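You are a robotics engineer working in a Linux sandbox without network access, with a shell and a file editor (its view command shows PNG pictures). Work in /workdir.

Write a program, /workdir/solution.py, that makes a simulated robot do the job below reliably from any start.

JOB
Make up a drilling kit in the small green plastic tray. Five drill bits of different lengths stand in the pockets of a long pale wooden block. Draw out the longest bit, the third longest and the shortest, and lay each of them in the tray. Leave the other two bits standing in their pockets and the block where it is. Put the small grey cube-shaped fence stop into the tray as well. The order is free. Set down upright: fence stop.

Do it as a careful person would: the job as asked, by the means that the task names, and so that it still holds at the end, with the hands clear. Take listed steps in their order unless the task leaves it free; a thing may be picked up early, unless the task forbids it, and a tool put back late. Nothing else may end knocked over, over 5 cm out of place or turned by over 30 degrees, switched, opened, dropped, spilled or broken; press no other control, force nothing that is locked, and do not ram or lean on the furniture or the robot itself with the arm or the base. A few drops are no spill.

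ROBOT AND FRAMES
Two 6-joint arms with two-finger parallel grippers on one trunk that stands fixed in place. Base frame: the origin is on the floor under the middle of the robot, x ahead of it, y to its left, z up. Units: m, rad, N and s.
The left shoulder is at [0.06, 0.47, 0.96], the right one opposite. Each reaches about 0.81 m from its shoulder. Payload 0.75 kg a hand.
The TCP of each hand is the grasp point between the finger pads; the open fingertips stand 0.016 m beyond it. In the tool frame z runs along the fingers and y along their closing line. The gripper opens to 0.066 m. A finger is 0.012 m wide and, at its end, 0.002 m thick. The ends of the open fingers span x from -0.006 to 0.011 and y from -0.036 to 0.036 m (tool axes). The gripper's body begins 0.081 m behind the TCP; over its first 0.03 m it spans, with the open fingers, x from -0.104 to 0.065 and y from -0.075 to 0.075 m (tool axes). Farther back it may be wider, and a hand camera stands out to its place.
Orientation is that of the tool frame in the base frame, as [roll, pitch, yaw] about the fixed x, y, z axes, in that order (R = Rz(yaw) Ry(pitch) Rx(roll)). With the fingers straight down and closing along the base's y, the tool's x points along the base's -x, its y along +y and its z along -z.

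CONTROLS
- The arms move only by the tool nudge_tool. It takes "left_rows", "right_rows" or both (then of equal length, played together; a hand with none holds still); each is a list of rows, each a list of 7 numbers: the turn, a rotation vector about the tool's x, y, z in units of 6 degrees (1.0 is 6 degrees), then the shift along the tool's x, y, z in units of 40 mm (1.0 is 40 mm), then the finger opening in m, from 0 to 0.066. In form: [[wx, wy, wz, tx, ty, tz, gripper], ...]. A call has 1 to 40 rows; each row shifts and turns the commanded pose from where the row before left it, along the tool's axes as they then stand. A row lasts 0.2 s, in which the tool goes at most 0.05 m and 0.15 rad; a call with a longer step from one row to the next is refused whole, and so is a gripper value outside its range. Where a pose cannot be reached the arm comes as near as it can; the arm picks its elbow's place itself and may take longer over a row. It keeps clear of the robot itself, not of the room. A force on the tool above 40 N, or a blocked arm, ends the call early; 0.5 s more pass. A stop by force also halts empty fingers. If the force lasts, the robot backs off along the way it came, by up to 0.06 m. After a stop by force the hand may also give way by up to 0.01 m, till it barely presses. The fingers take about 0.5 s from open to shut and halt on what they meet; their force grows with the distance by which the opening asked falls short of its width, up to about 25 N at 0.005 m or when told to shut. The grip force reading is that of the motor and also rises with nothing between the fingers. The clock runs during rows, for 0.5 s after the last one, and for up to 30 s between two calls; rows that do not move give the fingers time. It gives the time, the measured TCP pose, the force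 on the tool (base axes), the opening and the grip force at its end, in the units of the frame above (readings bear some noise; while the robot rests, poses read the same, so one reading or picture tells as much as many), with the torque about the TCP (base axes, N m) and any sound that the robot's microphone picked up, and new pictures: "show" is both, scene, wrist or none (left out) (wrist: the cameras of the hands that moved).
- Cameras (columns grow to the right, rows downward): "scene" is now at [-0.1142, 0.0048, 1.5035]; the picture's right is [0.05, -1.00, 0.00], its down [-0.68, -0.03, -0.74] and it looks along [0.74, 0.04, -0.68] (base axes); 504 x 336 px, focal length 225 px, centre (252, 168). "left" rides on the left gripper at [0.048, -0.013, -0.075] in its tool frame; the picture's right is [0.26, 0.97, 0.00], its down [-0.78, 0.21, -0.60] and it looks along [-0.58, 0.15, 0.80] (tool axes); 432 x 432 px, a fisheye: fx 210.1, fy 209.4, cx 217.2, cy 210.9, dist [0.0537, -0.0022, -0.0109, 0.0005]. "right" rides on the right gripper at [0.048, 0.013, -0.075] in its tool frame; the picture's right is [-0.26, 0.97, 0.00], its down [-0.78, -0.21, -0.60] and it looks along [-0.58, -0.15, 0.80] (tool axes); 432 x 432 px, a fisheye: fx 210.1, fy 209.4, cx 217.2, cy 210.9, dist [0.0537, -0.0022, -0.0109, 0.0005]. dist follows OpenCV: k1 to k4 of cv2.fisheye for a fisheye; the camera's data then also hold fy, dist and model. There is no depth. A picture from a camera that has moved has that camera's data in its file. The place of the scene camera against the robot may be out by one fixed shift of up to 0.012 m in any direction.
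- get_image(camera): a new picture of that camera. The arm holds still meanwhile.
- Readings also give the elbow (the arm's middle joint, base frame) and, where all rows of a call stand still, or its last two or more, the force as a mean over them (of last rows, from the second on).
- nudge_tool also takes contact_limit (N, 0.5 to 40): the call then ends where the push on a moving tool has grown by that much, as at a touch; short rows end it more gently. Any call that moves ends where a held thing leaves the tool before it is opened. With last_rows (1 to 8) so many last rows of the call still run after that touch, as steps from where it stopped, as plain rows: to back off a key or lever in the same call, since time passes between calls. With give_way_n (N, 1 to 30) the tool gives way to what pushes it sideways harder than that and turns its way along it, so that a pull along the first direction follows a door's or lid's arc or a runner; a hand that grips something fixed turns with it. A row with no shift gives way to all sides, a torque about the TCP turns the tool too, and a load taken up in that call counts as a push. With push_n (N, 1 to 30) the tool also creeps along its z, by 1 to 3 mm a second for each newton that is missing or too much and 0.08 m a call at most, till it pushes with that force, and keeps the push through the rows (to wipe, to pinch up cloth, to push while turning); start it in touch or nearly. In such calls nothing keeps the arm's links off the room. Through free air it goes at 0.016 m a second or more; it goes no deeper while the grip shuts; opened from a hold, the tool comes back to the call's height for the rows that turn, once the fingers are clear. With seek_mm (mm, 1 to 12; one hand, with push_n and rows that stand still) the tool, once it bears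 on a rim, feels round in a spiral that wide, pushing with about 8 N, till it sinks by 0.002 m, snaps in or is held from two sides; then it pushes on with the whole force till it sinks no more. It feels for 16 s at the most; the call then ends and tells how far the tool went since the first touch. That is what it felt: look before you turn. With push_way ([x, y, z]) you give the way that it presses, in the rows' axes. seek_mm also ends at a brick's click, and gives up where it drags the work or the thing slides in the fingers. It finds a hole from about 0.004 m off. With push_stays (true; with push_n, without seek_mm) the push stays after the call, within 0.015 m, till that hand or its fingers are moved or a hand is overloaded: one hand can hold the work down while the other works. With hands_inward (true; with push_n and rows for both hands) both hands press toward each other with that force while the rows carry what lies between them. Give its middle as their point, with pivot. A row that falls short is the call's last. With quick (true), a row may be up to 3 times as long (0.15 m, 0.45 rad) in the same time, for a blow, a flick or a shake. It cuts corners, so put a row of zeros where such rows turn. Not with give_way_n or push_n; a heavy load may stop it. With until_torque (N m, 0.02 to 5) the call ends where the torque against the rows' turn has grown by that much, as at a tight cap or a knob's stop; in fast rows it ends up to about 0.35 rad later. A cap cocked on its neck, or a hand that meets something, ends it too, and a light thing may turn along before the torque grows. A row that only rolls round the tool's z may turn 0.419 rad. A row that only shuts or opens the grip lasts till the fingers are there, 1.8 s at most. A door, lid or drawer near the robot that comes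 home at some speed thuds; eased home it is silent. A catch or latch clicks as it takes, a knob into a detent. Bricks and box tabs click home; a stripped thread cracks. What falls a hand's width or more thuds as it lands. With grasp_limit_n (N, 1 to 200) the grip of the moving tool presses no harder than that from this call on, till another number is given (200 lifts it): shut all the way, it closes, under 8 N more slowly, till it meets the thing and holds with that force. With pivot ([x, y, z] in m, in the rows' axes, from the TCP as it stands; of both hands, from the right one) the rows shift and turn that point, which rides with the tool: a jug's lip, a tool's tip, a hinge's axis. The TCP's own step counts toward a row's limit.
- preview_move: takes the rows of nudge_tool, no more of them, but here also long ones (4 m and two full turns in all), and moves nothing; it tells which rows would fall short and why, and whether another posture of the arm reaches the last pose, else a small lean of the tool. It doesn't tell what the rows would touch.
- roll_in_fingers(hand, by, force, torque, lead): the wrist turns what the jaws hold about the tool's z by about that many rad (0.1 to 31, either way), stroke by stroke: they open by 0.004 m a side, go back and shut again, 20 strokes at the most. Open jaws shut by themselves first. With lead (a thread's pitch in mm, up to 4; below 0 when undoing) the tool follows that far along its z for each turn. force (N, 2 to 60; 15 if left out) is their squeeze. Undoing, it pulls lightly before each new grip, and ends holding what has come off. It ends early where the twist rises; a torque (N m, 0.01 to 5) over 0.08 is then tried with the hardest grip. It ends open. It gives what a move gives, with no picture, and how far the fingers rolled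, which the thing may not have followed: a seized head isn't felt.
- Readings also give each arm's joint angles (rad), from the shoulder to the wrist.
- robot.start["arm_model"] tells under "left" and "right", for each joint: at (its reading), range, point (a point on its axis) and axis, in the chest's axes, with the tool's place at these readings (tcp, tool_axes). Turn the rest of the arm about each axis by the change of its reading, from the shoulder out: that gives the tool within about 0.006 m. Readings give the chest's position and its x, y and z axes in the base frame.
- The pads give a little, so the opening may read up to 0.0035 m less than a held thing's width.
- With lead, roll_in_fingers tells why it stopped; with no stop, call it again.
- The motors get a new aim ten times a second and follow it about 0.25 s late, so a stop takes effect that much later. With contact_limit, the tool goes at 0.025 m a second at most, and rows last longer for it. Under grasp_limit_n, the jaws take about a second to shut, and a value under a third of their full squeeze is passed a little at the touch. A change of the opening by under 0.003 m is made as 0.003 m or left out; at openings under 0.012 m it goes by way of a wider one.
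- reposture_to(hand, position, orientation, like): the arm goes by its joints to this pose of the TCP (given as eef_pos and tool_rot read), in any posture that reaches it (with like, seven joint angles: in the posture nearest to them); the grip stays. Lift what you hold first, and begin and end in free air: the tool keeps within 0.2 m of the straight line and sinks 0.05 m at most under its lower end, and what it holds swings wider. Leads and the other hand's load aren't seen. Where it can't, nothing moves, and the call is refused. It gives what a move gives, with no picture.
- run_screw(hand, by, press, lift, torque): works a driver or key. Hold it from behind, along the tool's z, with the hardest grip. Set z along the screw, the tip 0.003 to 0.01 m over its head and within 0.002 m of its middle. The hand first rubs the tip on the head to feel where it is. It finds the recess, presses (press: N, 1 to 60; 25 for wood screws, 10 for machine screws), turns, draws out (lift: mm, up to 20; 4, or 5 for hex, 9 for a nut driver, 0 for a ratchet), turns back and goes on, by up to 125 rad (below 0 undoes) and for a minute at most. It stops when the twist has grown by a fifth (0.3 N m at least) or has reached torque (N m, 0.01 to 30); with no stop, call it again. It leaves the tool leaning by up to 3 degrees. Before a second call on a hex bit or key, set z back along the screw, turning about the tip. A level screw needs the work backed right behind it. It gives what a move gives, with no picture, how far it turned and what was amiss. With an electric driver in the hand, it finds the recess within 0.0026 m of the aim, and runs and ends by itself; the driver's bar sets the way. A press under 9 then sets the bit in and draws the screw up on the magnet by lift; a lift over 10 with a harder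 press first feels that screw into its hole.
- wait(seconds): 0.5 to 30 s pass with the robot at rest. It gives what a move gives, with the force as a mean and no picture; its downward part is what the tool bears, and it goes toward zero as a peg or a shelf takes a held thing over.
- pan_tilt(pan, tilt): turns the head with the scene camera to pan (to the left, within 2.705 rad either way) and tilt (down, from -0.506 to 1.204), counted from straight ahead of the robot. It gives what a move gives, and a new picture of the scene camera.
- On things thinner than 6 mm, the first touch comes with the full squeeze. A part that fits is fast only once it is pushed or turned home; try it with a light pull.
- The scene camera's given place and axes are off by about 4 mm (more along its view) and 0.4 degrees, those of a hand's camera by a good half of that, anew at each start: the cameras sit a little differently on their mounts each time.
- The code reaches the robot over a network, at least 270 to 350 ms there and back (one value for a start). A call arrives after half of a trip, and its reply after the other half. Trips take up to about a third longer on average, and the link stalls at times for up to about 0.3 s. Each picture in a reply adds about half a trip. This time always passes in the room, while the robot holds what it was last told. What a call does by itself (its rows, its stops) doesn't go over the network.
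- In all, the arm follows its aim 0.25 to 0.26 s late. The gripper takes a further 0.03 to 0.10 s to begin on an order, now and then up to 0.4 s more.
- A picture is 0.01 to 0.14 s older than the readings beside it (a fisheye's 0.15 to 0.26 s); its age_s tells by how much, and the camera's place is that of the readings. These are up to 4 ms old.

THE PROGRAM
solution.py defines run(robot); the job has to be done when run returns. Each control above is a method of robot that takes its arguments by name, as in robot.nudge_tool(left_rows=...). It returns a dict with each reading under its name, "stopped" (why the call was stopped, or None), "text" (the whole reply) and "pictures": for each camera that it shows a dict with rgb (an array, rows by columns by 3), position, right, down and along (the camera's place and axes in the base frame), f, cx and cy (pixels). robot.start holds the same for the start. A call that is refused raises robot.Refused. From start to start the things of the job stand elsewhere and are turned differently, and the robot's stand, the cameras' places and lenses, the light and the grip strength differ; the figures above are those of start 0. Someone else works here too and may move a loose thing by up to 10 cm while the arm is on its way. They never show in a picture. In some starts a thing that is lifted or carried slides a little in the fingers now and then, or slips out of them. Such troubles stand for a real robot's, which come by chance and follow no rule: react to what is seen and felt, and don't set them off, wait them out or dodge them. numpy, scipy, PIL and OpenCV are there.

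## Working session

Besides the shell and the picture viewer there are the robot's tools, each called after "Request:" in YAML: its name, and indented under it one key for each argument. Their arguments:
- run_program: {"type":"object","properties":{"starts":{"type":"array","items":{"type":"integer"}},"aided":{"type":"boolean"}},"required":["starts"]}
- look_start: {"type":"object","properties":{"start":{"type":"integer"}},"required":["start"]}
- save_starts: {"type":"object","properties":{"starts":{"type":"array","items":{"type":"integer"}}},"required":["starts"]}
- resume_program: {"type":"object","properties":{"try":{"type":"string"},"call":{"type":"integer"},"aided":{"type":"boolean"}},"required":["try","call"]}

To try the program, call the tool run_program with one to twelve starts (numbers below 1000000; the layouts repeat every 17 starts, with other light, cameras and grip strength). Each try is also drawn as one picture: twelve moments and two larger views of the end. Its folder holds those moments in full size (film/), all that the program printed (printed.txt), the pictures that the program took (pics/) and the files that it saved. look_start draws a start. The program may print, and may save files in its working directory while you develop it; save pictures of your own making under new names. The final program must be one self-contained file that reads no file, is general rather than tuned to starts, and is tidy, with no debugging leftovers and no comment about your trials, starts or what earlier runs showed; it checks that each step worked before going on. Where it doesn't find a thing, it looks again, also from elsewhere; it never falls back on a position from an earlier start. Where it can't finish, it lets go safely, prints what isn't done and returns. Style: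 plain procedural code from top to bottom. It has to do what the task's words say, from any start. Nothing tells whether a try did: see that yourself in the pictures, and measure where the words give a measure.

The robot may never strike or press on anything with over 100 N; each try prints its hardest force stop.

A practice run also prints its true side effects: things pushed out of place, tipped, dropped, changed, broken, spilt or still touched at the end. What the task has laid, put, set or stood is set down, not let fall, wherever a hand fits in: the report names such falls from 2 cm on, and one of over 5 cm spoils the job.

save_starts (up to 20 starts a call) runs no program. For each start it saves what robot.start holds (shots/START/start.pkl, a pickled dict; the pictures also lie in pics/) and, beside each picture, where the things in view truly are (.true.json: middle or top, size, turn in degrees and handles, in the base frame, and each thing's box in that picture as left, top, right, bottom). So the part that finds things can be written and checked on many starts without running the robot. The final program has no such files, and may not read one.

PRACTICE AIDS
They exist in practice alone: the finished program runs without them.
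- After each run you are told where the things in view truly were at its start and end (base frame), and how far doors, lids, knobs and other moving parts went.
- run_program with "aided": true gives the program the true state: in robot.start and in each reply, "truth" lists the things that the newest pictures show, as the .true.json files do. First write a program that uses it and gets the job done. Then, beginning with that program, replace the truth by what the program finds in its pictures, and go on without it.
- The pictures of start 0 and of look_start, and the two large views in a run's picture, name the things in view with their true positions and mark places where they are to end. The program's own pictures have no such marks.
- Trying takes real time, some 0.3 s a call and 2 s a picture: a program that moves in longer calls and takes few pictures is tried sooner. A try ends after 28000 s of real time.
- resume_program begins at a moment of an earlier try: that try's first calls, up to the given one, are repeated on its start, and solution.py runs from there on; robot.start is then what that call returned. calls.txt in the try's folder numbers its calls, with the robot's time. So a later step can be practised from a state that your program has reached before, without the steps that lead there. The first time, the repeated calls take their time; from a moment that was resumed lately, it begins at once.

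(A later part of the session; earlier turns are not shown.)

```bash
cd /workdir && cat src/a_head.py src/d_arm.py
```

```text
"""Make up a drilling kit: three drill bits and the fence stop go into the green tray.

The scene camera finds the things roughly. A hand camera then fits a model of each thing to
its picture, which places the thing relative to the fingers whatever the joints' error is.
A pose is a pair (position, rotation matrix) in the base frame. Lengths are in metres.
"""
import itertools

import cv2
import numpy as np
from scipy import ndimage
from scipy.spatial.transform import Rotation

DEG = np.pi / 180
UP = np.array([0.0, 0.0, 1.0])
ORIGIN = np.zeros(3), np.eye(3)

# The things of the job. Each has its origin in the middle of its underside, x along its length.
BENCH_Z = 0.861
TRAY_SIZE = np.array([0.200, 0.140, 0.030])
TRAY_INSIDE = np.array([0.188, 0.128])
TRAY_FLOOR = 0.004
TRAY_SEAM = 0.0074
BLOCK_SIZE = np.array([0.200, 0.050, 0.024])
POCKETS_X = 0.030 * np.arange(-3, 4)
POCKET_WIDTH = 0.012
POCKET_FLOOR = 0.004
BITS_TOP = 0.125
STOP_SIZE = np.array([0.050, 0.034, 0.042])
STOP_MIDDLE = STOP_SIZE * UP / 2
KNOB_LENGTH = 0.008
KNOB_HEIGHT = 0.026

# Where the kit is meant to go in the tray, whose x points away from the robot.
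STOP_PLACE = (0.056, -0.026)
BIT_NAMES = ('longest bit', 'third longest bit', 'shortest bit')
BIT_PLACES = ((-0.012, 0.036), (-0.030, 0.008), (-0.038, -0.022))
OVER_RIM = 0.055
DROOP = 6 * DEG

# One finger in the tool frame, y counted from its pad: the tapering end and the thick root.
FINGER_END = np.array([[8.2, 0.2, 16.4], [7.5, 2.1, 17.7], [-1.5, 0.3, 16.1], [-1.5, 2.2, 16.5],
                       [17.4, 5.4, -32], [18, 22.4, -32], [-18, 4.7, -32], [-18, 22.4, -32]]) / 1000
FINGER_ROOT = np.array([[x, y, z] for x, z in [(17, -32), (23, -40), (26, -49), (19, -58), (19, -72),
                                               (-19, -72), (-18, -32)] for y in (5, 29)]) / 1000
PAD = np.array([0.0025, 0.0, 0.011])
OPEN = 0.066
AJAR = 0.020
EMPTY_GAP = 0.001
PAD_GIVE = 0.0035


class Trouble(Exception):
    """A step did not work out."""


# ---------------------------------------------------------------- geometry

def unit(v):
    return v / np.linalg.norm(v, axis=-1, keepdims=True)


def turn(rotvec):
    return Rotation.from_rotvec(rotvec).as_matrix()


def about_z(angle):
    c, s = np.cos(angle), np.sin(angle)
    return np.array([[c, -s, 0], [s, c, 0], [0, 0, 1]])


def about_y(angle):
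    c, s = np.cos(angle), np.sin(angle)
    return np.array([[c, 0, s], [0, 1, 0], [-s, 0, c]])


def turn_between(a, b):
    """The rotation vector, in base axes, that takes orientation a to b."""
    return Rotation.from_matrix(b @ a.T).as_rotvec()


def wrap(angle):
    return (angle + np.pi) % (2 * np.pi) - np.pi


def bearing(v):
    return np.arctan2(v[1], v[0])


def to_base(pose, points):
    return np.asarray(points, float) @ pose[1].T + pose[0]


def to_local(pose, points):
    return (np.asarray(points, float) - pose[0]) @ pose[1]


def chain(outer, inner):
    return to_base(outer, inner[0]), outer[1] @ inner[1]


def relative(outer, pose):
    return to_local(outer, pose[0]), outer[1].T @ pose[1]


def tool_for(thing, held):
    """The tool's pose that brings a thing, held at a pose in the tool frame, to a pose in the room."""
    axes = thing[1] @ held[1].T
    return thing[0] - axes @ held[0], axes


def shifted(pose, by):
    return pose[0] + by, pose[1]


def standing(x, y, yaw):
    return np.array([x, y, BENCH_Z]), about_z(yaw)


def box_corners(size):
    return np.array(list(itertools.product((-0.5, 0.5), (-0.5, 0.5), (0, 1)))) * size


def grid(*axes):
    return np.stack(np.meshgrid(*axes, indexing='ij'), -1).reshape(-1, len(axes))


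def span(reach, step):
    return step * np.arange(-round(reach / step), round(reach / step) + 1)


# ---------------------------------------------------------------- the arms

# The six joints: waist, shoulder, elbow, forearm roll, wrist pitch, wrist roll.
SHOULDERS = {'left': np.array([0.06, 0.47, 0.96]), 'right': np.array([0.06, -0.47, 0.96])}
JOINT_SIGNS = {'left': np.array([-1, 1, 1, -1, 1, -1]), 'right': np.ones(6)}
UPPER_ARM, FOREARM, HAND_LENGTH, ELBOW_BEND = 0.3059, 0.300, 0.1998, 0.1974
JOINTS_LOW = np.array([-2.0, -1.5, 0.55, -2.6, 0.15, -2.86])
JOINTS_HIGH = np.array([2.0, 1.19, 2.8, 2.6, 2.05, 2.86])
EASY_ELBOW = 0.95
CLEAR_Z = BENCH_Z + 0.2

# By how much friction and weight keep each joint's reading above its aim, as the joint rises and as it falls.
LAG_RISING = np.array([-0.1, 0.4, -0.15, -0.2, -0.1, -0.2]) * DEG
LAG_FALLING = np.array([0.1, 2.3, 0.7, 0.2, 0.35, 0.2]) * DEG


def pointing(heading, tilt, roll=0.0):
    """Tool axes whose fingers lean from straight down toward a heading; at roll 0 the camera is below them."""
    return about_z(heading) @ about_y(np.pi - tilt) @ about_z(roll)


def forward(hand, joints):
    waist = about_z(joints[0])
    upper_arm, forearm = waist @ about_y(joints[1] + ELBOW_BEND), waist @ about_y(joints[1] + joints[2])
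    axes = forearm @ about_z(joints[3]) @ about_y(joints[4]) @ about_z(joints[5])
    return SHOULDERS[hand] + UPPER_ARM * upper_arm[:, 2] + FOREARM * forearm[:, 2] + HAND_LENGTH * axes[:, 2], axes


def inverse(hand, pose):
    """The joints for a pose; the arm is straight where the pose lies beyond its reach."""
    wrist = pose[0] - HAND_LENGTH * pose[1][:, 2] - SHOULDERS[hand]
    far = np.linalg.norm(wrist)
    waist, slope = bearing(wrist), np.arccos(wrist[2] / far)
    upper_arm = slope - np.arccos(min(1, (far ** 2 + UPPER_ARM ** 2 - FOREARM ** 2) / (2 * far * UPPER_ARM)))
    forearm = slope + np.arccos(min(1, (far ** 2 + FOREARM ** 2 - UPPER_ARM ** 2) / (2 * far * FOREARM)))
    rest = (about_z(waist) @ about_y(forearm)).T @ pose[1]
    return np.array([waist, upper_arm - ELBOW_BEND, forearm - upper_arm + ELBOW_BEND, bearing(rest[:, 2]),
                     np.arccos(np.clip(rest[2, 2], -1, 1)), np.arctan2(rest[2, 1], -rest[2, 0])])


def strain(cell, hand, *poses):
    """How stretched an arm is at the worst of some poses: 0 while well bent, 1 at its limit, infinite out of reach."""
    joints = np.array([inverse(hand, pose) for pose in poses]) - cell[hand]['offsets']
    if np.any((joints < JOINTS_LOW) | (joints > JOINTS_HIGH)):
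        return np.inf
    return max(0, (EASY_ELBOW - joints[:, 2].min()) / (EASY_ELBOW - JOINTS_LOW[2]))


def drawn_in(hand, pose, elbow=EASY_ELBOW):
    """A pose, drawn toward the shoulder as far as it takes to bend the elbow so much."""
    inward = unit((SHOULDERS[hand] - pose[0]) * [1, 1, 0])
    while inverse(hand, pose)[2] < elbow:
        pose = shifted(pose, 0.003 * inward)
    return pose


def hands_for(point):
    """Both hands, the one nearer to a point first."""
    return sorted(SHOULDERS, key=lambda hand: np.linalg.norm(point - SHOULDERS[hand]))


def other_hand(hand):
    return 'left' if hand == 'right' else 'right'


def read_joints(cell, hand):
    return np.delete(cell['reply'][hand + '_joint angles'], 2) * JOINT_SIGNS[hand]


def read_gap(cell, hand):
    return cell['reply'][hand + '_finger_gap']


def hand_pose(cell, hand):
    """Where the tool is, by the joints' readings and their offsets as the camera has shown them."""
    return forward(hand, read_joints(cell, hand) + cell[hand]['offsets'])


def swing_to(cell, hand, pose):
    """Go by the joints, through free air."""
    arm, before = cell[hand], read_joints(cell, hand)
    aim = inverse(hand, pose) - arm['offsets']
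    position, axes = forward(hand, aim)
    cell['reply'] = cell['robot'].reposture_to(
        hand=hand, position=position.tolist(), orientation=Rotation.from_matrix(axes).as_euler('xyz').tolist(),
        like=np.insert(aim * JOINT_SIGNS[hand], 2, 0).tolist())
    moved = read_joints(cell, hand) - before
    arm.update(aim=aim, ways=np.sign(moved) * (np.abs(moved) > 0.5 * DEG))
    check_arm(cell, hand)


def check_arm(cell, hand):
    """Make sure that the last move has run to its end and that the hand still holds its load.

    The pads give so much that a thin bit may read as no gap at all, so that alone doesn't show it to be lost.
    """
    arm, stopped, gap = cell[hand], cell['reply']['stopped'], read_gap(cell, hand)
    if stopped:
        arm.update(aim=read_joints(cell, hand), ways=np.zeros(6))
    if arm['load'] and gap < EMPTY_GAP and (stopped or arm['load']['width'] > gap + PAD_GIVE):
        thing, middle = arm['load']['thing'], to_base(hand_pose(cell, hand), PAD)
        thing['pose'], arm['load'] = relative(cell['tray'], standing(middle[0], middle[1], 0)), None
        raise Trouble(f"the {thing['name']} has slipped out of the fingers")
    if stopped:
        raise Trouble(f'the {hand} arm was stopped ({stopped})')


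def play(cell, hand, aims, **options):
    """Lead the arm's aim through a list of joint angles, one row for each."""
    arm = cell[hand]
    poses = [forward(hand, joints) for joints in [arm['aim'], *aims]]
    steps = [relative(a, b) for a, b in zip(poses, poses[1:])]
    rows = [[*(Rotation.from_matrix(axes).as_rotvec() / (6 * DEG)).tolist(), *(shift / 0.04).tolist(), arm['gap']]
            for shift, axes in steps]
    for first in range(0, len(rows), 40):
        cell['reply'] = cell['robot'].nudge_tool(**{hand + '_rows': rows[first:first + 40]}, **options)
        arm['aim'] = aims[min(first + 40, len(aims)) - 1]
        check_arm(cell, hand)


def straight_path(hand, start, goal, pace):
    """Joint angles that take the TCP along a straight line, in steps of at most `pace`."""
    end, origin = inverse(hand, goal), forward(hand, start)[0]

    def at(share):
        mixed = start + share * (end - start)
        joints = inverse(hand, (origin + share * (goal[0] - origin), forward(hand, mixed)[1]))
        return mixed + wrap(joints - mixed)

    samples = [forward(hand, at(share))[1] for share in np.linspace(0, 1, 11)]
    swing = 10 * max(np.linalg.norm(turn_between(a, b)) for a, b in zip(samples, samples[1:]))
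    count = 1 + int(max(np.linalg.norm(goal[0] - origin) / pace, swing / 0.12))
    return [at(step / count) for step in range(1, count + 1)]


def travel(cell, hand, *goals, pace=0.02):
    """Take the tool along straight lines through some poses, leading each joint by its lag."""
    arm, joints = cell[hand], read_joints(cell, hand)
    lag, path, aims = joints - arm['aim'], [joints + arm['offsets']], []
    for goal in goals:
        path += straight_path(hand, path[-1], goal, pace)
    for wanted in path[1:] - arm['offsets']:
        ways = np.sign(wanted - joints) * (np.abs(wanted - joints) > 0.05 * DEG)
        turning, band = (ways != 0) & (ways != arm['ways']), LAG_FALLING - LAG_RISING
        if turning.any():
            lag = lag + turning * np.where(ways > 0, np.clip(LAG_RISING - lag, -band, 0),
                                           np.clip(LAG_FALLING - lag, 0, band))
            aims.append(joints - lag)
        arm['ways'], joints = np.where(ways, ways, arm['ways']), np.where(ways, wanted, joints)
        aims.append(joints - lag)
    play(cell, hand, aims + aims[-1:])


def ease_off(cell, hand):
    """Bring an arm's aim back to where the arm is, so that it no longer presses on what it has met."""
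    arm, rest = cell[hand], read_joints(cell, hand) - (LAG_RISING + LAG_FALLING) / 2
    play(cell, hand, list(np.linspace(arm['aim'], rest, 5)[1:]))
    arm['ways'] = np.zeros(6)


def move_to(cell, hand, *goals, pace=0.02, within=0.002):
    """Travel, then correct till the readings show the tool at the last pose."""
    limit = 0.02
    for _ in range(4):
        travel(cell, hand, *goals, pace=pace)
        goals = goals[-1:]
        miss = np.linalg.norm(hand_pose(cell, hand)[0] - goals[0][0])
        if miss < within:
            return
        if miss > max(limit, within + 0.012):
            ease_off(cell, hand)
            raise Trouble(f'something is in the way of the {hand} hand')
        limit = 0.008


def rise(cell, hand, height):
    """Take the tool straight up a little, then on up to a height, drawing it in if the arm is stretched."""
    tool = hand_pose(cell, hand)
    way = height - tool[0][2]
    if way > 0.02:
        goals = [drawn_in(hand, shifted(tool, min(way, 0.045) * UP), JOINTS_LOW[2]),
                 drawn_in(hand, shifted(tool, way * UP))]
        move_to(cell, hand, *goals[:1 + (way > 0.045)], pace=0.015, within=0.006 if cell[hand]['load'] else 0.02)


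def touch_down(cell, hand, pose):
    """Lower the tool to a pose and on, till it stays behind because it bears on something."""
    for depth in (0.002, 0.006, 0.010, 0.014):
        travel(cell, hand, shifted(pose, -depth * UP), pace=0.004)
        if hand_pose(cell, hand)[0][2] > pose[0][2] - depth + 0.002:
            return


def set_gap(cell, hand, gap):
    cell[hand]['gap'] = gap
    play(cell, hand, [cell[hand]['aim']] * 3)
    return read_gap(cell, hand)


def go_over(cell, hand, pose):
    """Go to a pose by way of a height that clears the things on the bench, the other arm out of the way."""
    park(cell, other_hand(hand))
    rise(cell, hand, CLEAR_Z)
    swing_to(cell, hand, drawn_in(hand, shifted(pose, max(0, CLEAR_Z - pose[0][2]) * UP)))
    travel(cell, hand, pose)


def park(cell, hand):
    """Put an arm out to its side, where it hides nothing from the scene camera."""
    pose = SHOULDERS[hand] * [0, 1.17, 0] + [0.25, 0, 1.12], pointing(0, 10 * DEG)
    if np.linalg.norm(hand_pose(cell, hand)[0] - pose[0]) > 0.08:
        rise(cell, hand, CLEAR_Z)
        swing_to(cell, hand, pose)


def park_both(cell):
    for hand in SHOULDERS:
        park(cell, hand)


# ---------------------------------------------------------------- looking with a hand

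def past_load(view, tool, load):
    """The same view with a hand's load masked out. The stop's place in the fingers is first brought up to date."""
    if load['thing']['pocket'] is None:
        pose = fit_held_stop(view, chain(tool, load['held']))
        if pose:
            load['held'] = to_local(tool, pose[0]), load['held'][1]
    return hide(view, to_base(chain(tool, load['held']), box_corners(load['thing']['size'])), 8)


def look(cell, hand):
    """A picture from a hand's camera, posed by the corrected joints, with the fingers and their load masked out."""
    arm = cell[hand]
    play(cell, hand, [arm['aim']], show='wrist')
    reply, gap = cell['reply'], read_gap(cell, hand)
    view = make_view(reply['pictures'][hand])
    as_read = np.array(reply[hand + '_eef_pos']), Rotation.from_euler('xyz', reply[hand + '_tool_rot']).as_matrix()
    if arm['gap'] == OPEN:
        arm['mount'] = fit_fingers(view, as_read, gap) or arm['mount']
    tool = hand_pose(cell, hand)
    view['pose'] = chain(tool, arm['mount'] or relative(as_read, view['pose']))
    for body in finger_bodies(FINGER_END, gap) + finger_bodies(FINGER_ROOT, gap):
        view = hide(view, to_base(tool, body))
    return past_load(view, tool, arm['load']) if arm['load'] else view


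def level_by(cell, hand, view, seen):
    """Correct the joints' offsets, and the view, by a thing that stands level on the bench. Gives its true pose."""
    joints = read_joints(cell, hand) + cell[hand]['offsets']
    in_tool = relative(forward(hand, joints), seen)

    def misfit(change):
        position, axes = chain(forward(hand, joints + change), in_tool)
        return np.array([*axes[:2, 2] / (0.8 * DEG), (position[2] - BENCH_Z) / 0.002])

    doubt = np.diag((np.array([0.7, 0.7, 1, 2, 2, 6]) * DEG) ** 2)
    error = misfit(np.zeros(6))
    slope = np.stack([(misfit(d) - error) / 1e-5 for d in np.eye(6) * 1e-5], 1)
    cell[hand]['offsets'] -= doubt @ slope.T @ np.linalg.solve(slope @ doubt @ slope.T + np.eye(3), error)
    view['pose'] = chain(hand_pose(cell, hand), relative(forward(hand, joints), view['pose']))
    return chain(hand_pose(cell, hand), in_tool)


def clearance(points, boxes):
    """How near a set of points, or each of several sets, comes to some boxes, each a pose and a size."""
    beyond = (np.maximum(np.abs(to_local(pose, points) - UP * size / 2) - size / 2, 0) for pose, size in boxes)
    return np.sqrt(np.min([np.einsum('...i,...i', way, way).min(-1) for way in beyond], 0, initial=1.0))


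def hull_points(corners, count):
    """Points over the faces of a convex body."""
    lines = [np.linspace(a, b, count)[1:-1] for a, b in itertools.combinations(corners, 2)]
    return np.vstack([corners, *lines])


def hand_points(gap):
    """Points over the fingers, their rail, the camera, the bracket opposite it and the wrist, in the tool frame."""
    rail = grid(span(0.03, 0.01), span(0.075, 0.0075), [-0.081])
    camera = grid(np.linspace(0.03, 0.065, 5), span(0.028, 0.007), [-0.072, -0.086, -0.1])
    bracket = grid(np.linspace(-0.104, -0.03, 9), span(0.024, 0.008), [-0.081, -0.111])
    wrist = grid(span(0.036, 0.018), span(0.036, 0.018), [-0.125, -0.15, -0.175, -0.2])
    ends = [hull_points(corners, 5) for corners in finger_bodies(FINGER_END, gap)]
    return np.vstack([rail, camera, bracket, wrist, *ends, *finger_bodies(FINGER_ROOT, gap)])
```

```bash
cd /workdir && sed -n 1,420p src/e_task.py
```

```text
# ---------------------------------------------------------------- what is on the bench

def fence_stop():
    """A thing of the kit. Its pose, once known, is kept in the tray's frame.

    size is the box that holds it and core the part of that which has to pass between the fingers.
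    Each of holds is a heading of the fingers, a height of the pads and how far short of the middle they stay, for
    more reach; across its knob, the stop is held on the knob.
    It is picked up from an opening, best at a tilt, and with the hand keeping some leeway from the floor.
    """
    lengthwise, crosswise = [0, np.pi], [-np.pi / 2, np.pi / 2]
    holds = [*grid(lengthwise, [KNOB_HEIGHT], [0]), *grid(lengthwise, [KNOB_HEIGHT + 0.003], [0, 0.006, 0.012]),
             *grid(crosswise, [0.026, 0.032, 0.037], [0]), *grid(crosswise, [0.032], [0.005, 0.01])]
    return {'name': 'fence stop', 'pocket': None, 'pose': None, 'put': False, 'place': STOP_PLACE,
            'size': STOP_SIZE + [0, 2 * KNOB_LENGTH, 0], 'core': STOP_SIZE, 'thinnest': STOP_SIZE[1] - 0.005,
            'holds': holds, 'opening': OPEN, 'tilt': 25 * DEG, 'leeway': 0.006}


def drill_bit(name, pocket, length, place):
    return {'name': name, 'pocket': pocket, 'pose': None, 'put': False, 'place': place,
            'size': np.array([length, 0.008, 0.008]), 'core': np.array([0.025, 0.008, 0.008]), 'thinnest': EMPTY_GAP,
            'holds': grid([0, np.pi], np.linspace(0.006, 0.01, 5), [0]), 'opening': 0.024, 'tilt': 0.0, 'leeway': 0.0}


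def tray_walls(tray):
    """The tray's walls as boxes, each a pose and a size."""
    middle, thickness = (TRAY_SIZE[:2] + TRAY_INSIDE) / 4, (TRAY_SIZE[:2] - TRAY_INSIDE) / 2
    return [(shifted(tray, side * middle[axis] * tray[1][:, axis]),
             np.where(np.arange(3) == axis, thickness[axis], TRAY_SIZE)) for axis in (0, 1) for side in (-1, 1)]


def block_boxes(cell):
    """Boxes round the block and the bits that stand in it."""
    if cell['block'] is None:
        return []
    return [(cell['block'], BLOCK_SIZE)] + [
        (chain(cell['block'], (np.array([POCKETS_X[pocket], 0, 0]), np.eye(3))), np.array([0.02, 0.02, length + 0.012]))
        for pocket, (length, _) in cell['standing'].items()]


def obstacles(cell, thing):
    """Boxes round all that is known to be on the bench, but for one thing."""
    others = [other for other in cell['things'] if other is not thing and other['pose']]
    return tray_walls(cell['tray']) + block_boxes(cell) + [(pose_of(cell, other), other['size']) for other in others]


def pose_of(cell, thing):
    return thing['pose'] and chain(cell['tray'], thing['pose'])


def is_over_tray(point):
    """Whether a point in the tray's frame lies within its walls."""
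    return np.all(np.abs(point[..., :2]) < TRAY_INSIDE / 2, -1)


def is_in_place(thing):
    return thing['put'] and is_upright(thing['pose']) and is_over_tray(thing['pose'][0])


def cheapest(options):
    """The best of some pairs of a cost and a choice; None if no cost is finite."""
    return min([(np.inf, None), *options], key=lambda option: option[0])[1]


def facing(pose, axis, way):
    """The same pose, turned half round if need be so that its x or y points along a way."""
    return pose if pose[1][:, axis] @ way > 0 else (pose[0], pose[1] @ about_z(np.pi))


# ---------------------------------------------------------------- looking for things

def guesses(cell, last_seen, spotter):
    """Where a thing may be: where it was last seen, then wherever the scene camera shows its like."""
    if last_seen:
        yield last_seen
    for pan, tilt in ((0, 0.75), (-0.4, 0.65), (0.4, 0.65), (0, 0.95)):
        park_both(cell)
        cell['reply'] = cell['robot'].pan_tilt(pan=pan, tilt=tilt)
        yield from spotter(make_view(cell['reply']['pictures']['scene']))


def look_at(cell, hand, point, distance, least_tilt=35):
    """Bring a hand's camera before a point on the bench. Gives its picture, or None if the point is too far."""
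    options = []
    for farther, tilt in grid([0, 0.04, 0.08], np.arange(least_tilt, 66, 5) * DEG):
        axes = pointing(bearing(point - SHOULDERS[hand]), tilt)
        pose = point - (distance + farther) * axes[:, 2], axes
        if clearance(to_base(pose, hand_points(OPEN)), block_boxes(cell)) > 0.03:
            options.append((tilt + 10 * farther + strain(cell, hand, pose), pose))
    pose = cheapest(options)
    if pose is None:
        return None
    go_over(cell, hand, pose)
    if not cell[hand]['load']:
        set_gap(cell, hand, OPEN)
    return look(cell, hand)


def find_tray(cell, hand):
    """Find the tray with a hand's camera. Gives the picture."""
    for guess in guesses(cell, cell['tray'], spot_trays):
        view = look_at(cell, hand, guess[0], 0.17)
        tray = view and fit_tray(view, facing(guess, 0, guess[0]), 0.036, 0.12)
        if tray:
            cell['tray'], cell['tray seen by'] = level_by(cell, hand, view, tray), hand
            return view
    raise Trouble('the tray is not to be found')


def know_tray(cell, hand):
    """Each arm has its own error, so the tray counts as known only to the hand that saw it last."""
    if cell['tray seen by'] != hand:
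        find_tray(cell, hand)


def find_block(cell, height=0.135):
    """Look at the block's row and note the length and the lean of each bit in it. Gives the hand that looked."""
    for guess in guesses(cell, cell['block'], spot_blocks):
        hand = hands_for(guess[0])[0]
        if cell[hand]['load']:
            raise Trouble(f'the {hand} hand is not free')
        guess = facing(guess, 1, guess[0] - SHOULDERS[hand])
        for higher, reach in ((0, 0.04), (0.02, 0.1), (-0.015, 0.04)):
            axes = guess[1] @ pointing(np.pi / 2, 47 * DEG)
            pose = guess[0] + (height + higher) * UP - 0.11 * axes[:, 2], axes
            if strain(cell, hand, pose) > 1:
                continue
            go_over(cell, hand, pose)
            set_gap(cell, hand, OPEN)
            view = look(cell, hand)
            block = fit_block(view, guess, None, reach)
            if block:
                bits = [standing_bit(view, block, pocket) for pocket in range(len(POCKETS_X))]
                cell['block'] = guess = level_by(cell, hand, view, block)
                if all(length is not None for length, _ in bits):
                    cell['standing'] = {pocket: bit for pocket, bit in enumerate(bits) if bit[0] > 0}
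                    return hand
    raise Trouble('the block with the bits is not to be found')


def rank_bits(cell):
    """The pockets and lengths of the five bits, the longest first, as measured from three heights."""
    looks = np.zeros((3, len(POCKETS_X)))
    for lengths, height in zip(looks, (0.135, 0.15, 0.12)):
        find_block(cell, height)
        lengths[list(cell['standing'])] = [length for length, _ in cell['standing'].values()]
    lengths = np.median(looks, 0)
    pockets = np.argsort(-lengths)[:np.count_nonzero(lengths)]
    if len(pockets) != 5 or np.diff(lengths[pockets]).max() > -0.002:
        raise Trouble('the block does not show five bits of different lengths')
    return list(zip(pockets, lengths[pockets]))


def past_walls(cell, view, point):
    """The same view without those of the tray's walls that stand between the camera and a point."""
    for pose, size in tray_walls(cell['tray']):
        if np.prod(to_local(pose, [view['pose'][0], point])[:, size.argmin()]) < 0:
            view = hide(view, to_base(pose, box_corners(size)))
    return view


def find_stop(cell, stop, hand):
    """Find the stop with a hand's camera, the nearer one if none is named. Gives that hand."""
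    for guess in guesses(cell, pose_of(cell, stop), spot_stops):
        looker, point = hand or hands_for(guess[0])[0], to_base(guess, STOP_MIDDLE)
        know_tray(cell, looker)
        for _ in range(3):
            point[2] = BENCH_Z + 0.003
            view = look_at(cell, looker, point + 0.02 * UP, 0.14)
            pose = view and fit_stop(past_walls(cell, view, point), point)
            if pose is None:
                break
            expected, point = point, to_base(pose, STOP_MIDDLE)
            if np.linalg.norm((point - expected)[:2]) < 0.035:
                if clearance([point], [(cell['tray'], TRAY_SIZE)]) < 0.07:
                    cell['tray'] = fit_tray(view, cell['tray'], 0.024) or cell['tray']
                if not is_upright(pose):
                    wall, size = min(tray_walls(cell['tray']), key=lambda box: clearance([point], [box]))
                    across = wall[1][:, size.argmin()]
                    pose = right_way_up(view, pose, 4 * UP + np.sign(across @ (point - wall[0])) * across)
                stop['pose'] = relative(cell['tray'], pose)
                return looker
    raise Trouble('the fence stop is not to be found')


def see_bit(cell, view, bit, point, reach):
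    """A bit that lies within reach of a point, clear of all else that is known; or None.

    The wider the search, the plainer the bit has to show.
    """
    for pose, size in obstacles(cell, bit):
        view = hide(view, to_base(pose, box_corners(size)), 2)
    floor = cell['tray'][0][2] + (TRAY_FLOOR if is_over_tray(to_local(cell['tray'], point)) else 0.001)
    pose, mark = fit_lying_bit(view, np.append(point[:2], floor + 0.004), reach, bit['size'][0])
    return shifted(pose, -0.004 * UP) if mark > 0.36 + 1.2 * reach else None


def find_bit(cell, bit, hand):
    """Find a bit that is out of its pocket: where it was last known to be, in the tray or round the block."""
    hand = hand or hands_for(cell['block'][0])[0]
    view = find_tray(cell, hand)
    last = pose_of(cell, bit) or cell['block']
    pose = see_bit(cell, view, bit, last[0], 0.015) if bit['put'] else None
    for point in (last[0], cell['tray'][0], *to_base(cell['block'], grid([0, -0.12, 0.12], [0.08, -0.04], [0]))):
        if pose:
            break
        view = look_at(cell, hand, point, 0.15, 15)
        pose = view and see_bit(cell, view, bit, point, 0.12)
    if pose is None:
        bit.update(pose=None, put=False)
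        raise Trouble(f"the {bit['name']} is not to be found")
    bit['pose'] = relative(cell['tray'], pose)
    return hand


def find(cell, thing, hand=None):
    return (find_stop if thing['pocket'] is None else find_bit)(cell, thing, hand)


def see_again(cell, view, thing):
    """Whether a picture shows a thing close to where it was last seen; its pose is brought up to date."""
    last = pose_of(cell, thing)
    if thing['pocket'] is None:
        pose = refit_stop(past_walls(cell, view, last[0]), last)
    else:
        pose = see_bit(cell, view, thing, last[0], 0.015)
    if pose:
        thing['pose'] = relative(cell['tray'], facing(pose, 0, last[1][:, 0]))
    return pose is not None


# ---------------------------------------------------------------- putting down

def make_load(thing, held, width, droop=0.0, hover=0.0):
    """A thing as it is held: its pose in the tool frame, its width as read and the opening that frees it. It is
    let go of with its far end drooping by an angle, and a little above the floor or else on touching it."""
    return {'thing': thing, 'held': held, 'width': width, 'opening': min(OPEN, width + 0.011), 'droop': droop,
            'hover': hover}


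def strain_over(cell, hand, place, tilt):
    """Roughly how stretched an arm is over a place in the tray, with its fingers at some tilt."""
    point = to_base(cell['tray'], [*place, OVER_RIM + 0.02])
    return min(1.5, strain(cell, hand, (point, pointing(bearing(point - SHOULDERS[hand]), tilt))))


def plan_placing(cell, hand, load, place):
    """The pose in which to let go of a load, or None if there is no room. All is in the tray's frame.

    The load is tried round a place, turned every way, for a pose in which it and the hand keep clear of all else.
    """
    def effort(placing):
        tool = chain(cell['tray'], chain(placing, level))
        if clearance(to_base(tool, shape), block_boxes(cell)) < 0.01:
            return np.inf
        return strain(cell, hand, tool, shifted(tool, OVER_RIM * UP))

    level, shape = tool_for((np.zeros(3), about_y(load['droop'])), load['held']), hand_points(load['opening'])
    body = to_base(chain(level, load['held']), hull_points(box_corners(load['thing']['size']), 8))
    points = np.vstack([body, to_base(level, shape)])
    lift = (TRAY_FLOOR + load['hover'] - points[:, 2].min()) * UP
    level, points = shifted(level, lift), points[points[:, 2] + lift[2] < 0.05] + lift
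    boxes = [(relative(cell['tray'], pose), size) for pose, size in obstacles(cell, load['thing'])]
    outward, place = unit(-to_local(cell['tray'], SHOULDERS[hand]) * [1, 1, 0]), np.append(place[:2], 0)
    for step in (0.004, 0.012):
        shifts = grid(span(7 * step, step), span(5 * step, step), [0])
        shifts = shifts[is_over_tray(place + shifts) == is_over_tray(place)]
        options = []
        for axes in map(about_z, np.arange(0, 360, 5) * DEG):
            rooms = clearance((place + shifts)[:, None] + points @ axes.T, boxes)
            astray = np.abs(shifts[:, 0]) + np.abs(shifts[:, 1:2] + body @ axes[1]).mean(1)
            costs = 100 * astray - 1000 * np.minimum(rooms, 0.01) - outward @ axes @ level[1][:, 2]
            options += [(costs[i] + 1.5 * effort((place + shifts[i], axes)), (place + shifts[i], axes))
                        for i in np.argsort(costs)[:12] if rooms[i] > 0.003]
        if cheapest(options):
            return chain(cheapest(options), chain(level, load['held']))
    return None


def tool_over(cell, hand, spot, height):
    """The tool's pose that holds its load at a height over a pose in the tray's frame."""
    return tool_for(chain(cell['tray'], shifted(spot, height * UP)), cell[hand]['load']['held'])


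def carry_over(cell, hand, places):
    """Carry a hand's load over a free spot at one of some places. Gives the pose that it is to have there."""
    load = cell[hand]['load']
    spot = next(filter(None, (plan_placing(cell, hand, load, place) for place in places)), None)
    if spot is None:
        raise Trouble(f"there is no room for the {load['thing']['name']}")
    over = tool_over(cell, hand, spot, OVER_RIM)
    rise(cell, hand, over[0][2])
    tool = hand_pose(cell, hand)
    travel(cell, hand, drawn_in(hand, (np.append(over[0][:2], max(over[0][2], tool[0][2])), tool[1])), over)
    return spot


def set_down(cell, hand, spot):
    """Lower a hand's load, let go of it and draw the hand up."""
    load, down = cell[hand]['load'], tool_over(cell, hand, spot, 0)
    move_to(cell, hand, shifted(down, 0.045 * UP), shifted(down, 0.008 * UP), pace=0.008)
    if load['hover']:
        travel(cell, hand, down, pace=0.004)
    else:
        touch_down(cell, hand, down)
    load['thing'].update(pose=(np.append(spot[0][:2], TRAY_FLOOR), about_z(bearing(spot[1][:, 0]))), put=True)
    cell[hand]['load'] = None
    set_gap(cell, hand, load['opening'])
    rise(cell, hand, down[0][2] + 0.07)


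def put_in_tray(cell, hand):
    """Put a hand's load into the tray, after a look from above it that shows the tray still to be there."""
    spot = carry_over(cell, hand, [cell[hand]['load']['thing']['place']])
    view = look(cell, hand)
    tray = fit_tray(view, cell['tray'], 0.015)
    if tray is None:
        find_tray(cell, hand)
        go_over(cell, hand, tool_over(cell, hand, spot, OVER_RIM))
        view = look(cell, hand)
        tray = fit_tray(view, cell['tray'], 0.015)
    if tray:
        cell['tray'] = level_by(cell, hand, view, tray)
    set_down(cell, hand, spot)


# ---------------------------------------------------------------- picking up

def grasp(cell, hand, thing):
    """Shut the fingers on a thing. Gives the width that they hold; if that can't be the thing's, they open again."""
    opening, width = cell[hand]['gap'], set_gap(cell, hand, 0.0)
    if thing['thinnest'] < width < opening - 0.003:
        thing.update(pose=None, put=False, home=to_base(hand_pose(cell, hand), PAD))
        return width
    set_gap(cell, hand, opening)
    return None


def short_of(tool):
    return shifted(tool, 0.03 * UP - 0.03 * tool[1][:, 2])


def plan_grip(cell, hand, thing):
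    """A grip by which a thing can be put into the tray the right way up, or None if there is none.

    Gives the tool's pose in the thing's frame, and the thing's pose in the tool frame once the pads have
    squared it. Grips that are square, low, roomy and easy on the arm come first.
    """
    pose, shape, others = pose_of(cell, thing), hand_points(thing['opening']), obstacles(cell, thing)
    floor, outward = to_base(pose, box_corners(thing['core']))[:, 2].min(), unit(pose[0] - SHOULDERS[hand])
    skews = span(40 if is_upright(pose) else 0, 10) * DEG
    options = []
    for (side, height, short), skew, tilt in itertools.product(thing['holds'], skews, span(65, 5) * DEG):
        grip, square = [(about_z(side) @ [-short, 0, height] - axes @ PAD, axes)
                        for axes in (pointing(side + skew, tilt), pointing(side, tilt))]
        if thing['core'] @ np.abs(grip[1][:, 1]) > thing['opening'] - 0.007:
            continue
        tool = chain(pose, grip)
        if min(to_base(grip, shape)[:, 2].min(), to_base(tool, shape)[:, 2].min() - floor) < thing['leeway']:
            continue
        effort = strain(cell, hand, tool, short_of(tool), shifted(tool, 0.02 * UP))
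        if effort == np.inf:
            continue
        way_in = [tool, short_of(tool), drawn_in(hand, shifted(short_of(tool), 0.05 * UP))]
        room = clearance(np.vstack([to_base(stage, shape) for stage in way_in]), others)
        if room > 0.002:
            cost = abs(tilt - thing['tilt']) + 20 * skew ** 2 + 30 * height + 300 * (short + max(0, 0.008 - room))
            cost += 0.6 * (effort + strain_over(cell, hand, thing['place'], abs(tilt))) - 0.3 * tool[1][:, 2] @ outward
            options.append((cost, (side, height, short, tilt), grip, relative(square, ORIGIN)))
    tried = set()
    for _, hold, grip, held in sorted(options, key=lambda option: option[0]):
        if hold not in tried and len(tried) < 12:
            tried.add(hold)
            if plan_placing(cell, hand, make_load(thing, held, thing['core'] @ np.abs(held[1][1])), thing['place']):
                return grip, held
    return None


def pick_up(cell, thing):
    """Find a thing on the bench or in the tray, grip it, lift it and see how it hangs. Gives the hand."""
    hand = find(cell, thing)
    plan = plan_grip(cell, hand, thing)
    if plan is None and plan_grip(cell, other_hand(hand), thing):
        hand = find(cell, thing, other_hand(hand))
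        plan = plan_grip(cell, hand, thing)
    if plan is None:
        raise Trouble(f"the {thing['name']} cannot be gripped where it is")
    grip, held = plan
    tool = chain(pose_of(cell, thing), grip)
    go_over(cell, hand, short_of(tool))
    set_gap(cell, hand, thing['opening'])
    for _ in range(4):
        move_to(cell, hand, short_of(tool), pace=0.012)
        if not see_again(cell, look(cell, hand), thing):
            raise Trouble(f"the {thing['name']} is no longer where it was")
        expected, tool = tool, chain(pose_of(cell, thing), grip)
        if np.linalg.norm(tool[0] - expected[0]) < 0.004:
            break
    if thing['leeway']:
        move_to(cell, hand, tool, pace=0.008)
    else:
        move_to(cell, hand, shifted(tool, 0.008 * UP), pace=0.008)
        touch_down(cell, hand, tool)
    width = grasp(cell, hand, thing)
    if width is None:
        raise Trouble(f"the fingers have missed the {thing['name']}")
    cell[hand]['load'] = make_load(thing, held, width)
    by_block = clearance([tool[0]], block_boxes(cell)) < 0.06
    rise(cell, hand, tool[0][2] + (BITS_TOP + 0.02 if by_block else OVER_RIM))
    look(cell, hand)
    return hand


# ---------------------------------------------------------------- drawing a bit

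def see_block(cell, hand, reach):
    upright = [pocket for pocket, (_, lean) in cell['standing'].items() if abs(lean) < 0.07]
    view = look(cell, hand)
```

```bash
cd /workdir && sed -n 420,600p src/e_task.py; cat src/z_dev.py; cat x_far.py; cat bx.sh build.sh; cat jt.py
```

```text
    view = look(cell, hand)
    block = fit_block(view, cell['block'], upright, reach)
    if block is None:
        raise Trouble('the block does not show in the hand camera')
    cell['block'] = level_by(cell, hand, view, block)


def move_by_block(cell, hand, *poses, **how):
    move_to(cell, hand, *[chain(cell['block'], pose) for pose in poses], **how)


def settle_by_block(cell, hand, pose):
    """Move and look in turn till the camera shows the tool at a pose in the block's frame."""
    for _ in range(5):
        move_by_block(cell, hand, pose, pace=0.008, within=0.0012)
        see_block(cell, hand, 0.009)
        if np.all(np.abs(to_local(cell['block'], hand_pose(cell, hand)[0]) - pose[0]) < [0.002, 0.003, 0.005]):
            return
    raise Trouble('the hand does not come to rest before the bit')


def plan_drawing(cell, hand, bit):
    """The grip near a standing bit's top and the way up and past the block's end, both in the block's frame."""
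    foot, gripped = np.array([POCKETS_X[bit['pocket']], 0, POCKET_FLOOR]), bit['size'][0] - 0.03
    others = [length for pocket, (length, _) in cell['standing'].items() if pocket != bit['pocket']]
    height = max(POCKET_FLOOR + max(others, default=0) + 0.032, TRAY_SIZE[2] + 0.034 + gripped)
    end = np.copysign(BLOCK_SIZE[0] / 2, to_local(cell['block'], cell['tray'][0])[0])
    options = []
    for tilt in np.arange(45, 60, 2) * DEG:
        axes = pointing(np.pi / 2, tilt)
        grip = foot + gripped * UP - axes @ PAD, axes
        away = [(np.array([x, grip[0][1] + y, height]), axes)
                for x, y in ((foot[0], 0), (foot[0], 0.025), (end, 0.025))]
        effort = strain(cell, hand, *[chain(cell['block'], pose) for pose in (grip, *away)])
        effort = max(effort, strain_over(cell, hand, (-0.045, 0), np.pi / 2 - DROOP - tilt))
        options.append((tilt + effort, (grip, away)))
    if cheapest(options) is None:
        raise Trouble(f"the {bit['name']} is out of reach")
    return cheapest(options)


def draw_out(cell, hand, bit):
    """Grip a standing bit and draw it out. One that leans across the row is felt for farther off and nearer by."""
    length, lean = bit['size'][0], cell['standing'][bit['pocket']][1]
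    grip, away = plan_drawing(cell, hand, bit)
    before = shifted(grip, [0, -0.03, 0.012])
    set_gap(cell, hand, AJAR + min(0.012, abs(lean) * length))
    move_by_block(cell, hand, shifted(before, [0, -0.025, 0.06]), shifted(before, [0, -0.025, 0.015]), within=0.005)
    see_block(cell, hand, 0.018)
    settle_by_block(cell, hand, before)
    for deeper in (0, 0.009, -0.009):
        settle_by_block(cell, hand, shifted(grip, [0, deeper, 0]))
        tool = relative(cell['block'], hand_pose(cell, hand))
        width = grasp(cell, hand, bit)
        if width:
            break
    else:
        raise Trouble(f"the fingers have missed the {bit['name']}")
    del cell['standing'][bit['pocket']]
    bit['home'] = to_base(cell['block'], [0, 0.07, 0])
    pose = np.array([tool[0][0], deeper + 0.004, POCKET_FLOOR + length / 2]), about_z(-np.pi / 2) @ about_y(np.pi / 2)
    cell[hand]['load'] = make_load(bit, relative(tool, pose), width, DROOP, 0.003)
    move_by_block(cell, hand, shifted(tool, 0.028 * UP), pace=0.005, within=0.004)
    move_by_block(cell, hand, *away, pace=0.012, within=0.006)


# ---------------------------------------------------------------- the job

def loaded_hand(cell):
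    """The hand that still holds something from a step that was cut short, lifted clear; or None."""
    for hand in SHOULDERS:
        if cell[hand]['load']:
            rise(cell, hand, BENCH_Z + BITS_TOP + cell[hand]['load']['thing']['size'][0])
            return hand
    return None


def take(cell, thing):
    """Get a thing into a hand, from its pocket or from wherever it is. Gives the hand."""
    if thing['pocket'] is not None:
        know_tray(cell, hands_for(cell['block'][0])[0])
        hand = find_block(cell)
        if thing['pocket'] in cell['standing']:
            draw_out(cell, hand, thing)
            return hand
    return pick_up(cell, thing)


def bring(cell, thing):
    """Put a thing into the tray, unless that is done, and see that it rests there as it should."""
    if not thing['put']:
        put_in_tray(cell, loaded_hand(cell) or take(cell, thing))
    find(cell, thing)
    thing['put'] = is_in_place(thing)
    if not thing['put']:
        raise Trouble(f"the {thing['name']} does not rest in the tray as it should")
    return True


def let_go(cell):
    """Put down what a hand still holds, wherever there is room between where it came from and the tray."""
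    hand = loaded_hand(cell)
    if hand:
        home = to_local(cell['tray'], cell[hand]['load']['thing']['home'])
        set_down(cell, hand, carry_over(cell, hand, np.linspace(home, 0, 5)))
    return True


def not_showing(cell, things):
    """Those of some things that one more look into the tray doesn't show in their places."""
    view = find_tray(cell, cell['tray seen by'])
    return [thing for thing in things if not see_again(cell, view, thing)]


def persist(cell, step, *details):
    """Do a step, anew after each trouble. Gives its result, or None if it never worked."""
    for _ in range(6):
        try:
            return step(cell, *details)
        except (Trouble, cell['robot'].Refused) as trouble:
            print(f'Trouble: {trouble}.')
    return None


def bring_each(cell, things):
    """Bring some things into the tray. Gives the names of those with which that didn't work."""
    failed = []
    for thing in things:
        busy = any(cell[hand]['load'] for hand in SHOULDERS)
        if busy or not persist(cell, bring, thing):
            failed.append(thing['name'])
            persist(cell, let_go)
    return failed


def new_cell(robot):
    """All that the program knows of the robot and the bench; any pocket may hold a bit till the block is seen."""
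    cell = {'robot': robot, 'reply': robot.start, 'tray': None, 'tray seen by': None, 'block': None,
            'standing': {pocket: (BITS_TOP, 0.0) for pocket in range(len(POCKETS_X))}, 'things': [fence_stop()]}
    for hand in SHOULDERS:
        cell[hand] = {'aim': read_joints(cell, hand), 'ways': np.zeros(6), 'offsets': np.zeros(6), 'mount': None,
                      'gap': OPEN, 'load': None}
    return cell


def run(robot):
    cell = new_cell(robot)
    persist(cell, find_block)

    # The stop goes first, as it may stand behind the bits and blur their tips.
    failed = bring_each(cell, cell['things'])

    ranked = persist(cell, rank_bits) or []
    bits = [drill_bit(name, *bit, place) for name, bit, place in zip(BIT_NAMES, ranked[::2], BIT_PLACES)]
    cell['things'] += bits
    failed += bring_each(cell, bits)

    # Later work may have shifted what was put in earlier.
    done = [thing for thing in cell['things'] if thing['name'] not in failed]
    if done:
        failed += bring_each(cell, persist(cell, not_showing, done) or [])

    undone = [f'the {name} is not known to rest in the tray as it should' for name in failed]
    if not ranked:
        undone.append('the bits could not be told apart, so none was drawn')
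    elif not persist(cell, find_block) or any(pocket not in cell['standing'] for pocket, _ in ranked[1::2]):
        undone.append('the other two bits are not known to stand in their pockets')
    persist(cell, park_both)
    print('Not done: ' + '; '.join(undone) + '.' if undone else 'The kit is made up.')


# ================================================================ development only
import pickle, sys, copy, time as _time, traceback
np.set_printoptions(precision=1, suppress=True, linewidth=200)
_LOG = []
def _where():
    f = sys._getframe(2); out = []
    while f is not None and f.f_code.co_name != '_run':
        if f.f_code.co_name not in ('play', 'wrapped', 'run', '<listcomp>'): out.append(f'{f.f_code.co_name}:{f.f_lineno}')
        if f.f_code.co_name == 'run': break
        f = f.f_back
    return out[::-1]
class _Robot:
    def __init__(self, robot):
        self.robot = robot; self.start = robot.start; self.Refused = robot.Refused
    def __getattr__(self, name):
        def call(**k):
            f = sys._getframe(1)
            while f is not None and 'cell' not in f.f_locals: f = f.f_back
            state = copy.deepcopy({a: b for a, b in f.f_locals['cell'].items() if a not in ('robot', 'reply') and not a.startswith('view')}) if f else None
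            r = getattr(self.robot, name)(**k)
            _LOG.append({'name': name, 'args': k, 'reply': r, 'where': _where(), 'cell': state, 'notes': []})
            if r.get('stopped'): print('call', len(_LOG), 'STOPPED', r['stopped'], _LOG[-1]['where'])
            return r
        return call
def _watch(name, keep):
    inner = globals()[name]
    def wrapped(*a, **k):
        t = _time.time(); n = len(_LOG)
        try:
            out = inner(*a, **k)
        finally:
            pass
        if _LOG: _LOG[-1]['notes'].append((name, keep(a, k, out), round(_time.time() - t, 2)))
        return out
    globals()[name] = wrapped
for _n in ('fit_stop', 'fit_block', 'fit_tray', 'standing_bit', 'level_by', 'plan_grip', 'refit_stop', 'right_way_up', 'plan_placing', 'fit_held_bit', 'fit_lying_bit', 'fit_held_stop'):
    if _n in globals(): _watch(_n, lambda a, k, out: out)
_watch('travel', lambda a, k, out: (a[1], a[-1], hand_pose(a[0], a[1])))
_watch('refine', lambda a, k, out: (int(out[1].sum()), round(float(out[1].mean()), 2) if len(out[1]) else 0))
_run = run
def run(robot):
    try:
        _run(_Robot(robot))
    except Exception:
        traceback.print_exc(file=sys.stdout)
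    finally:
        print('calls', len(_LOG), 'pictures', sum(len(e['reply'].get('pictures') or {}) for e in _LOG))
        pickle.dump(_LOG, open('log.pkl', 'wb'))

def run(robot):
    cell = new_cell(robot)
    persist(cell, find_block)
    stop = cell['things'][0]
    target = (0.752, 0.768, 0.778, 0.788)[int(abs(robot.start['left_eef_pos'][0]) * 1e4) % 4]
    for _ in range(2):
        hand = persist(cell, find, stop)
        pose = pose_of(cell, stop)
        out = unit((pose[0] - SHOULDERS[hand]) * [1, 1, 0])
        d = (pose[0] - SHOULDERS[hand]) @ out
        print('target', target, 'now', round(d, 3))
        if d > target - 0.012: break
        axes = pointing(bearing(out), 55 * DEG)
        at = lambda x: (pose[0] + 0.016 * UP + x * out - 0.016 * axes[:, 2], axes)
        go_over(cell, hand, (at(-0.045)[0] + 0.06 * UP, pointing(bearing(out), 42 * DEG)))
        set_gap(cell, hand, 0.012)
        move_to(cell, hand, (at(-0.045)[0], pointing(bearing(out), 42 * DEG)), pace=0.01, within=0.004)
        travel(cell, hand, at(target + 0.005 - d - 0.022), pace=0.006)
        travel(cell, hand, short_of(at(target - d - 0.03)), pace=0.01)
        stop['pose'] = relative(cell['tray'], shifted(pose, (target - d) * out))
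    print(bring_each(cell, cell['things']))
    persist(cell, park_both)
#!/bin/sh
# experiment build: sources + body + logging
cd /workdir; cat src/[a-y]_*.py "$@" src/z_dev.py > solution.py; python3 -m py_compile solution.py
#!/bin/sh
cd /workdir
if [ "$1" = final ]; then cat src/[a-y]_*.py > solution.py; else cat src/[a-z]_*.py > solution.py; fi
python3 -m py_compile solution.py && wc -l solution.py
from show import *
# log with joints: jt.py START RUN from to
L=log(int(sys.argv[1]),sys.argv[2]); a,b=int(sys.argv[3]),int(sys.argv[4]); prev=None
for i,e in enumerate(L,1):
    t=truth([e['reply']]).get('fence stop'); ts=t and f"{t['centre']} t{t.get('tilt')} y{t['yaw']}"
    show=ts if ts and ts!=prev else ''; prev=ts or prev
    if not a<=i<=b: continue
    h=hand_of(e); r=e['reply']; w=[x.split(':')[0] for x in e['where'] if not x.startswith(('run','persist'))]
    if not h: continue
    j=read_joints({'reply':r},h); p,R=tool_of(r,h)
    notes=[n for n in e['notes'] if n[0] not in ('refine','plan_placing','standing_bit','level_by')]
    print(i,'>'.join(w[-3:]),f"g{r[h+'_finger_gap']*1000:.0f}",'STOP' if r['stopped'] else '',j.round(2).tolist(),f"d{np.linalg.norm((p-SHOULDERS[h])[:2]):.3f} z{p[2]:.3f} tilt{np.arccos(-R[2,2])/DEG:.0f}",'|',show,'|',' '.join(fmt(n) for n in notes))
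```

```bash
cd /workdir && ls runs | tail -5; ls runs/040* | head -30; d=$(ls -d runs/040*/*136* 2>/dev/null | head -1); echo $d; cat show.py tr.py pics.py
```

```text
040_start132
040_start136
040_start144
040_start147
040_start8
runs/040_start0:
calls.txt
film
film.png
log.pkl
pics
printed.txt
solution.py

runs/040_start11:
calls.txt
film
film.png
log.pkl
pics
printed.txt
solution.py

runs/040_start119:
calls.txt
film
film.png
log.pkl
pics
printed.txt
solution.py

runs/040_start12:
calls.txt
film

from dev import *
def fmt(n):
    name,o,t=n
    if name=='travel': return f'miss{(o[2][0]-o[1][0])*1000}'
    if name=='refine': return f'r{o}'
    if name=='fit_lying_bit': return f'lying{o[0][0]*1000}{round(bearing(o[0][1][:,0])/DEG)} mark {o[1]:.2f}'
    if name=='fit_stop' and o is not None and np.shape(o[1])==(): return fmt((name,o[0],t))+f' m{o[1]:.2f}'
    if name.startswith(('fit_','refit_','right_way')) or name=='level_by':
        if o is None: return name+' None'
        if isinstance(o,tuple) and np.shape(o[1])==(3,3): return f'{name}{o[0]*1000}{round(bearing(o[1][:,0])/DEG)},{o[1][:2,2]/DEG}'
    if name.startswith('plan'): return name+(' None' if o is None else '')
    return f'{name} {o}'
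if __name__=='__main__':
    L=log(int(sys.argv[1]),sys.argv[4] if len(sys.argv)>4 else None); a=int(sys.argv[2]) if len(sys.argv)>2 else 1; b=int(sys.argv[3]) if len(sys.argv)>3 else len(L)
    for i,e in enumerate(L,1):
        if not a<=i<=b: continue
        h=hand_of(e); r=e['reply']; w=[x for x in e['where'] if not x.startswith(('run','persist'))]
        notes=[n for n in e['notes']]
        rs=[n for n in notes if n[0]=='refine']; notes=[n for n in notes if n[0]!='refine']
        print(i,'>'.join(x.split(':')[0] if k else x for k,x in enumerate(w[-3:])),(f"g{r[h+'_finger_gap']*1000:.0f}" if h else ''),r['stopped'] or '',' '.join(fmt(n) for n in notes if n[0] not in ('plan_placing','standing_bit')),max([n[1] for n in rs[1:]]) if len(rs)>1 else '')
from show import *
# log with the truth of one thing: tr.py START RUN NAME [from to]
L=log(int(sys.argv[1]),sys.argv[2]); nm=sys.argv[3]; a=int(sys.argv[4]) if len(sys.argv)>4 else 1; b=int(sys.argv[5]) if len(sys.argv)>5 else len(L); prev=None
for i,e in enumerate(L,1):
    T=truth([e['reply']]); t=[v for k,v in T.items() if k.startswith(nm)]; ts=t and f"{t[0]['centre']} t{t[0].get('tilt')} y{t[0]['yaw']}"
    show=ts if ts and ts!=prev else ''; prev=ts or prev
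    if not a<=i<=b: continue
    h=hand_of(e); r=e['reply']; w=[x.split(':')[0] for x in e['where'] if not x.startswith(('run','persist'))]
    notes=[n for n in e['notes'] if n[0] not in ('refine','plan_placing','standing_bit','level_by','travel')]
    tool=''
    if h and (show or notes):
        p,R=tool_of(r,h); tool=f"tool{p*1000} z{R[:,2].round(2).tolist()}"
    if show or notes or r['stopped']: print(i,'>'.join(w[-3:]),(f"g{r[h+'_finger_gap']*1000:.1f}" if h else ''),'STOP' if r['stopped'] else '',tool,'|',show,'|',' '.join(fmt(n) for n in notes))
from dev import *
s=int(sys.argv[1]); L=log(s,os.environ.get('RUN')); cols=int(sys.argv[2]); scale=float(sys.argv[3])
idx=[]
for a in sys.argv[4:]:
    if '-' in a: x,y=map(int,a.split('-')); idx+=range(x,min(y,len(L))+1)
    else: idx.append(int(a))
mont([pic(L[i-1],f"{i} {[w for w in L[i-1]['where'] if not w.startswith(('look:','see_'))][-1]}") for i in idx if L[i-1]['reply'].get('pictures')],'my/m.png',cols,scale)
```

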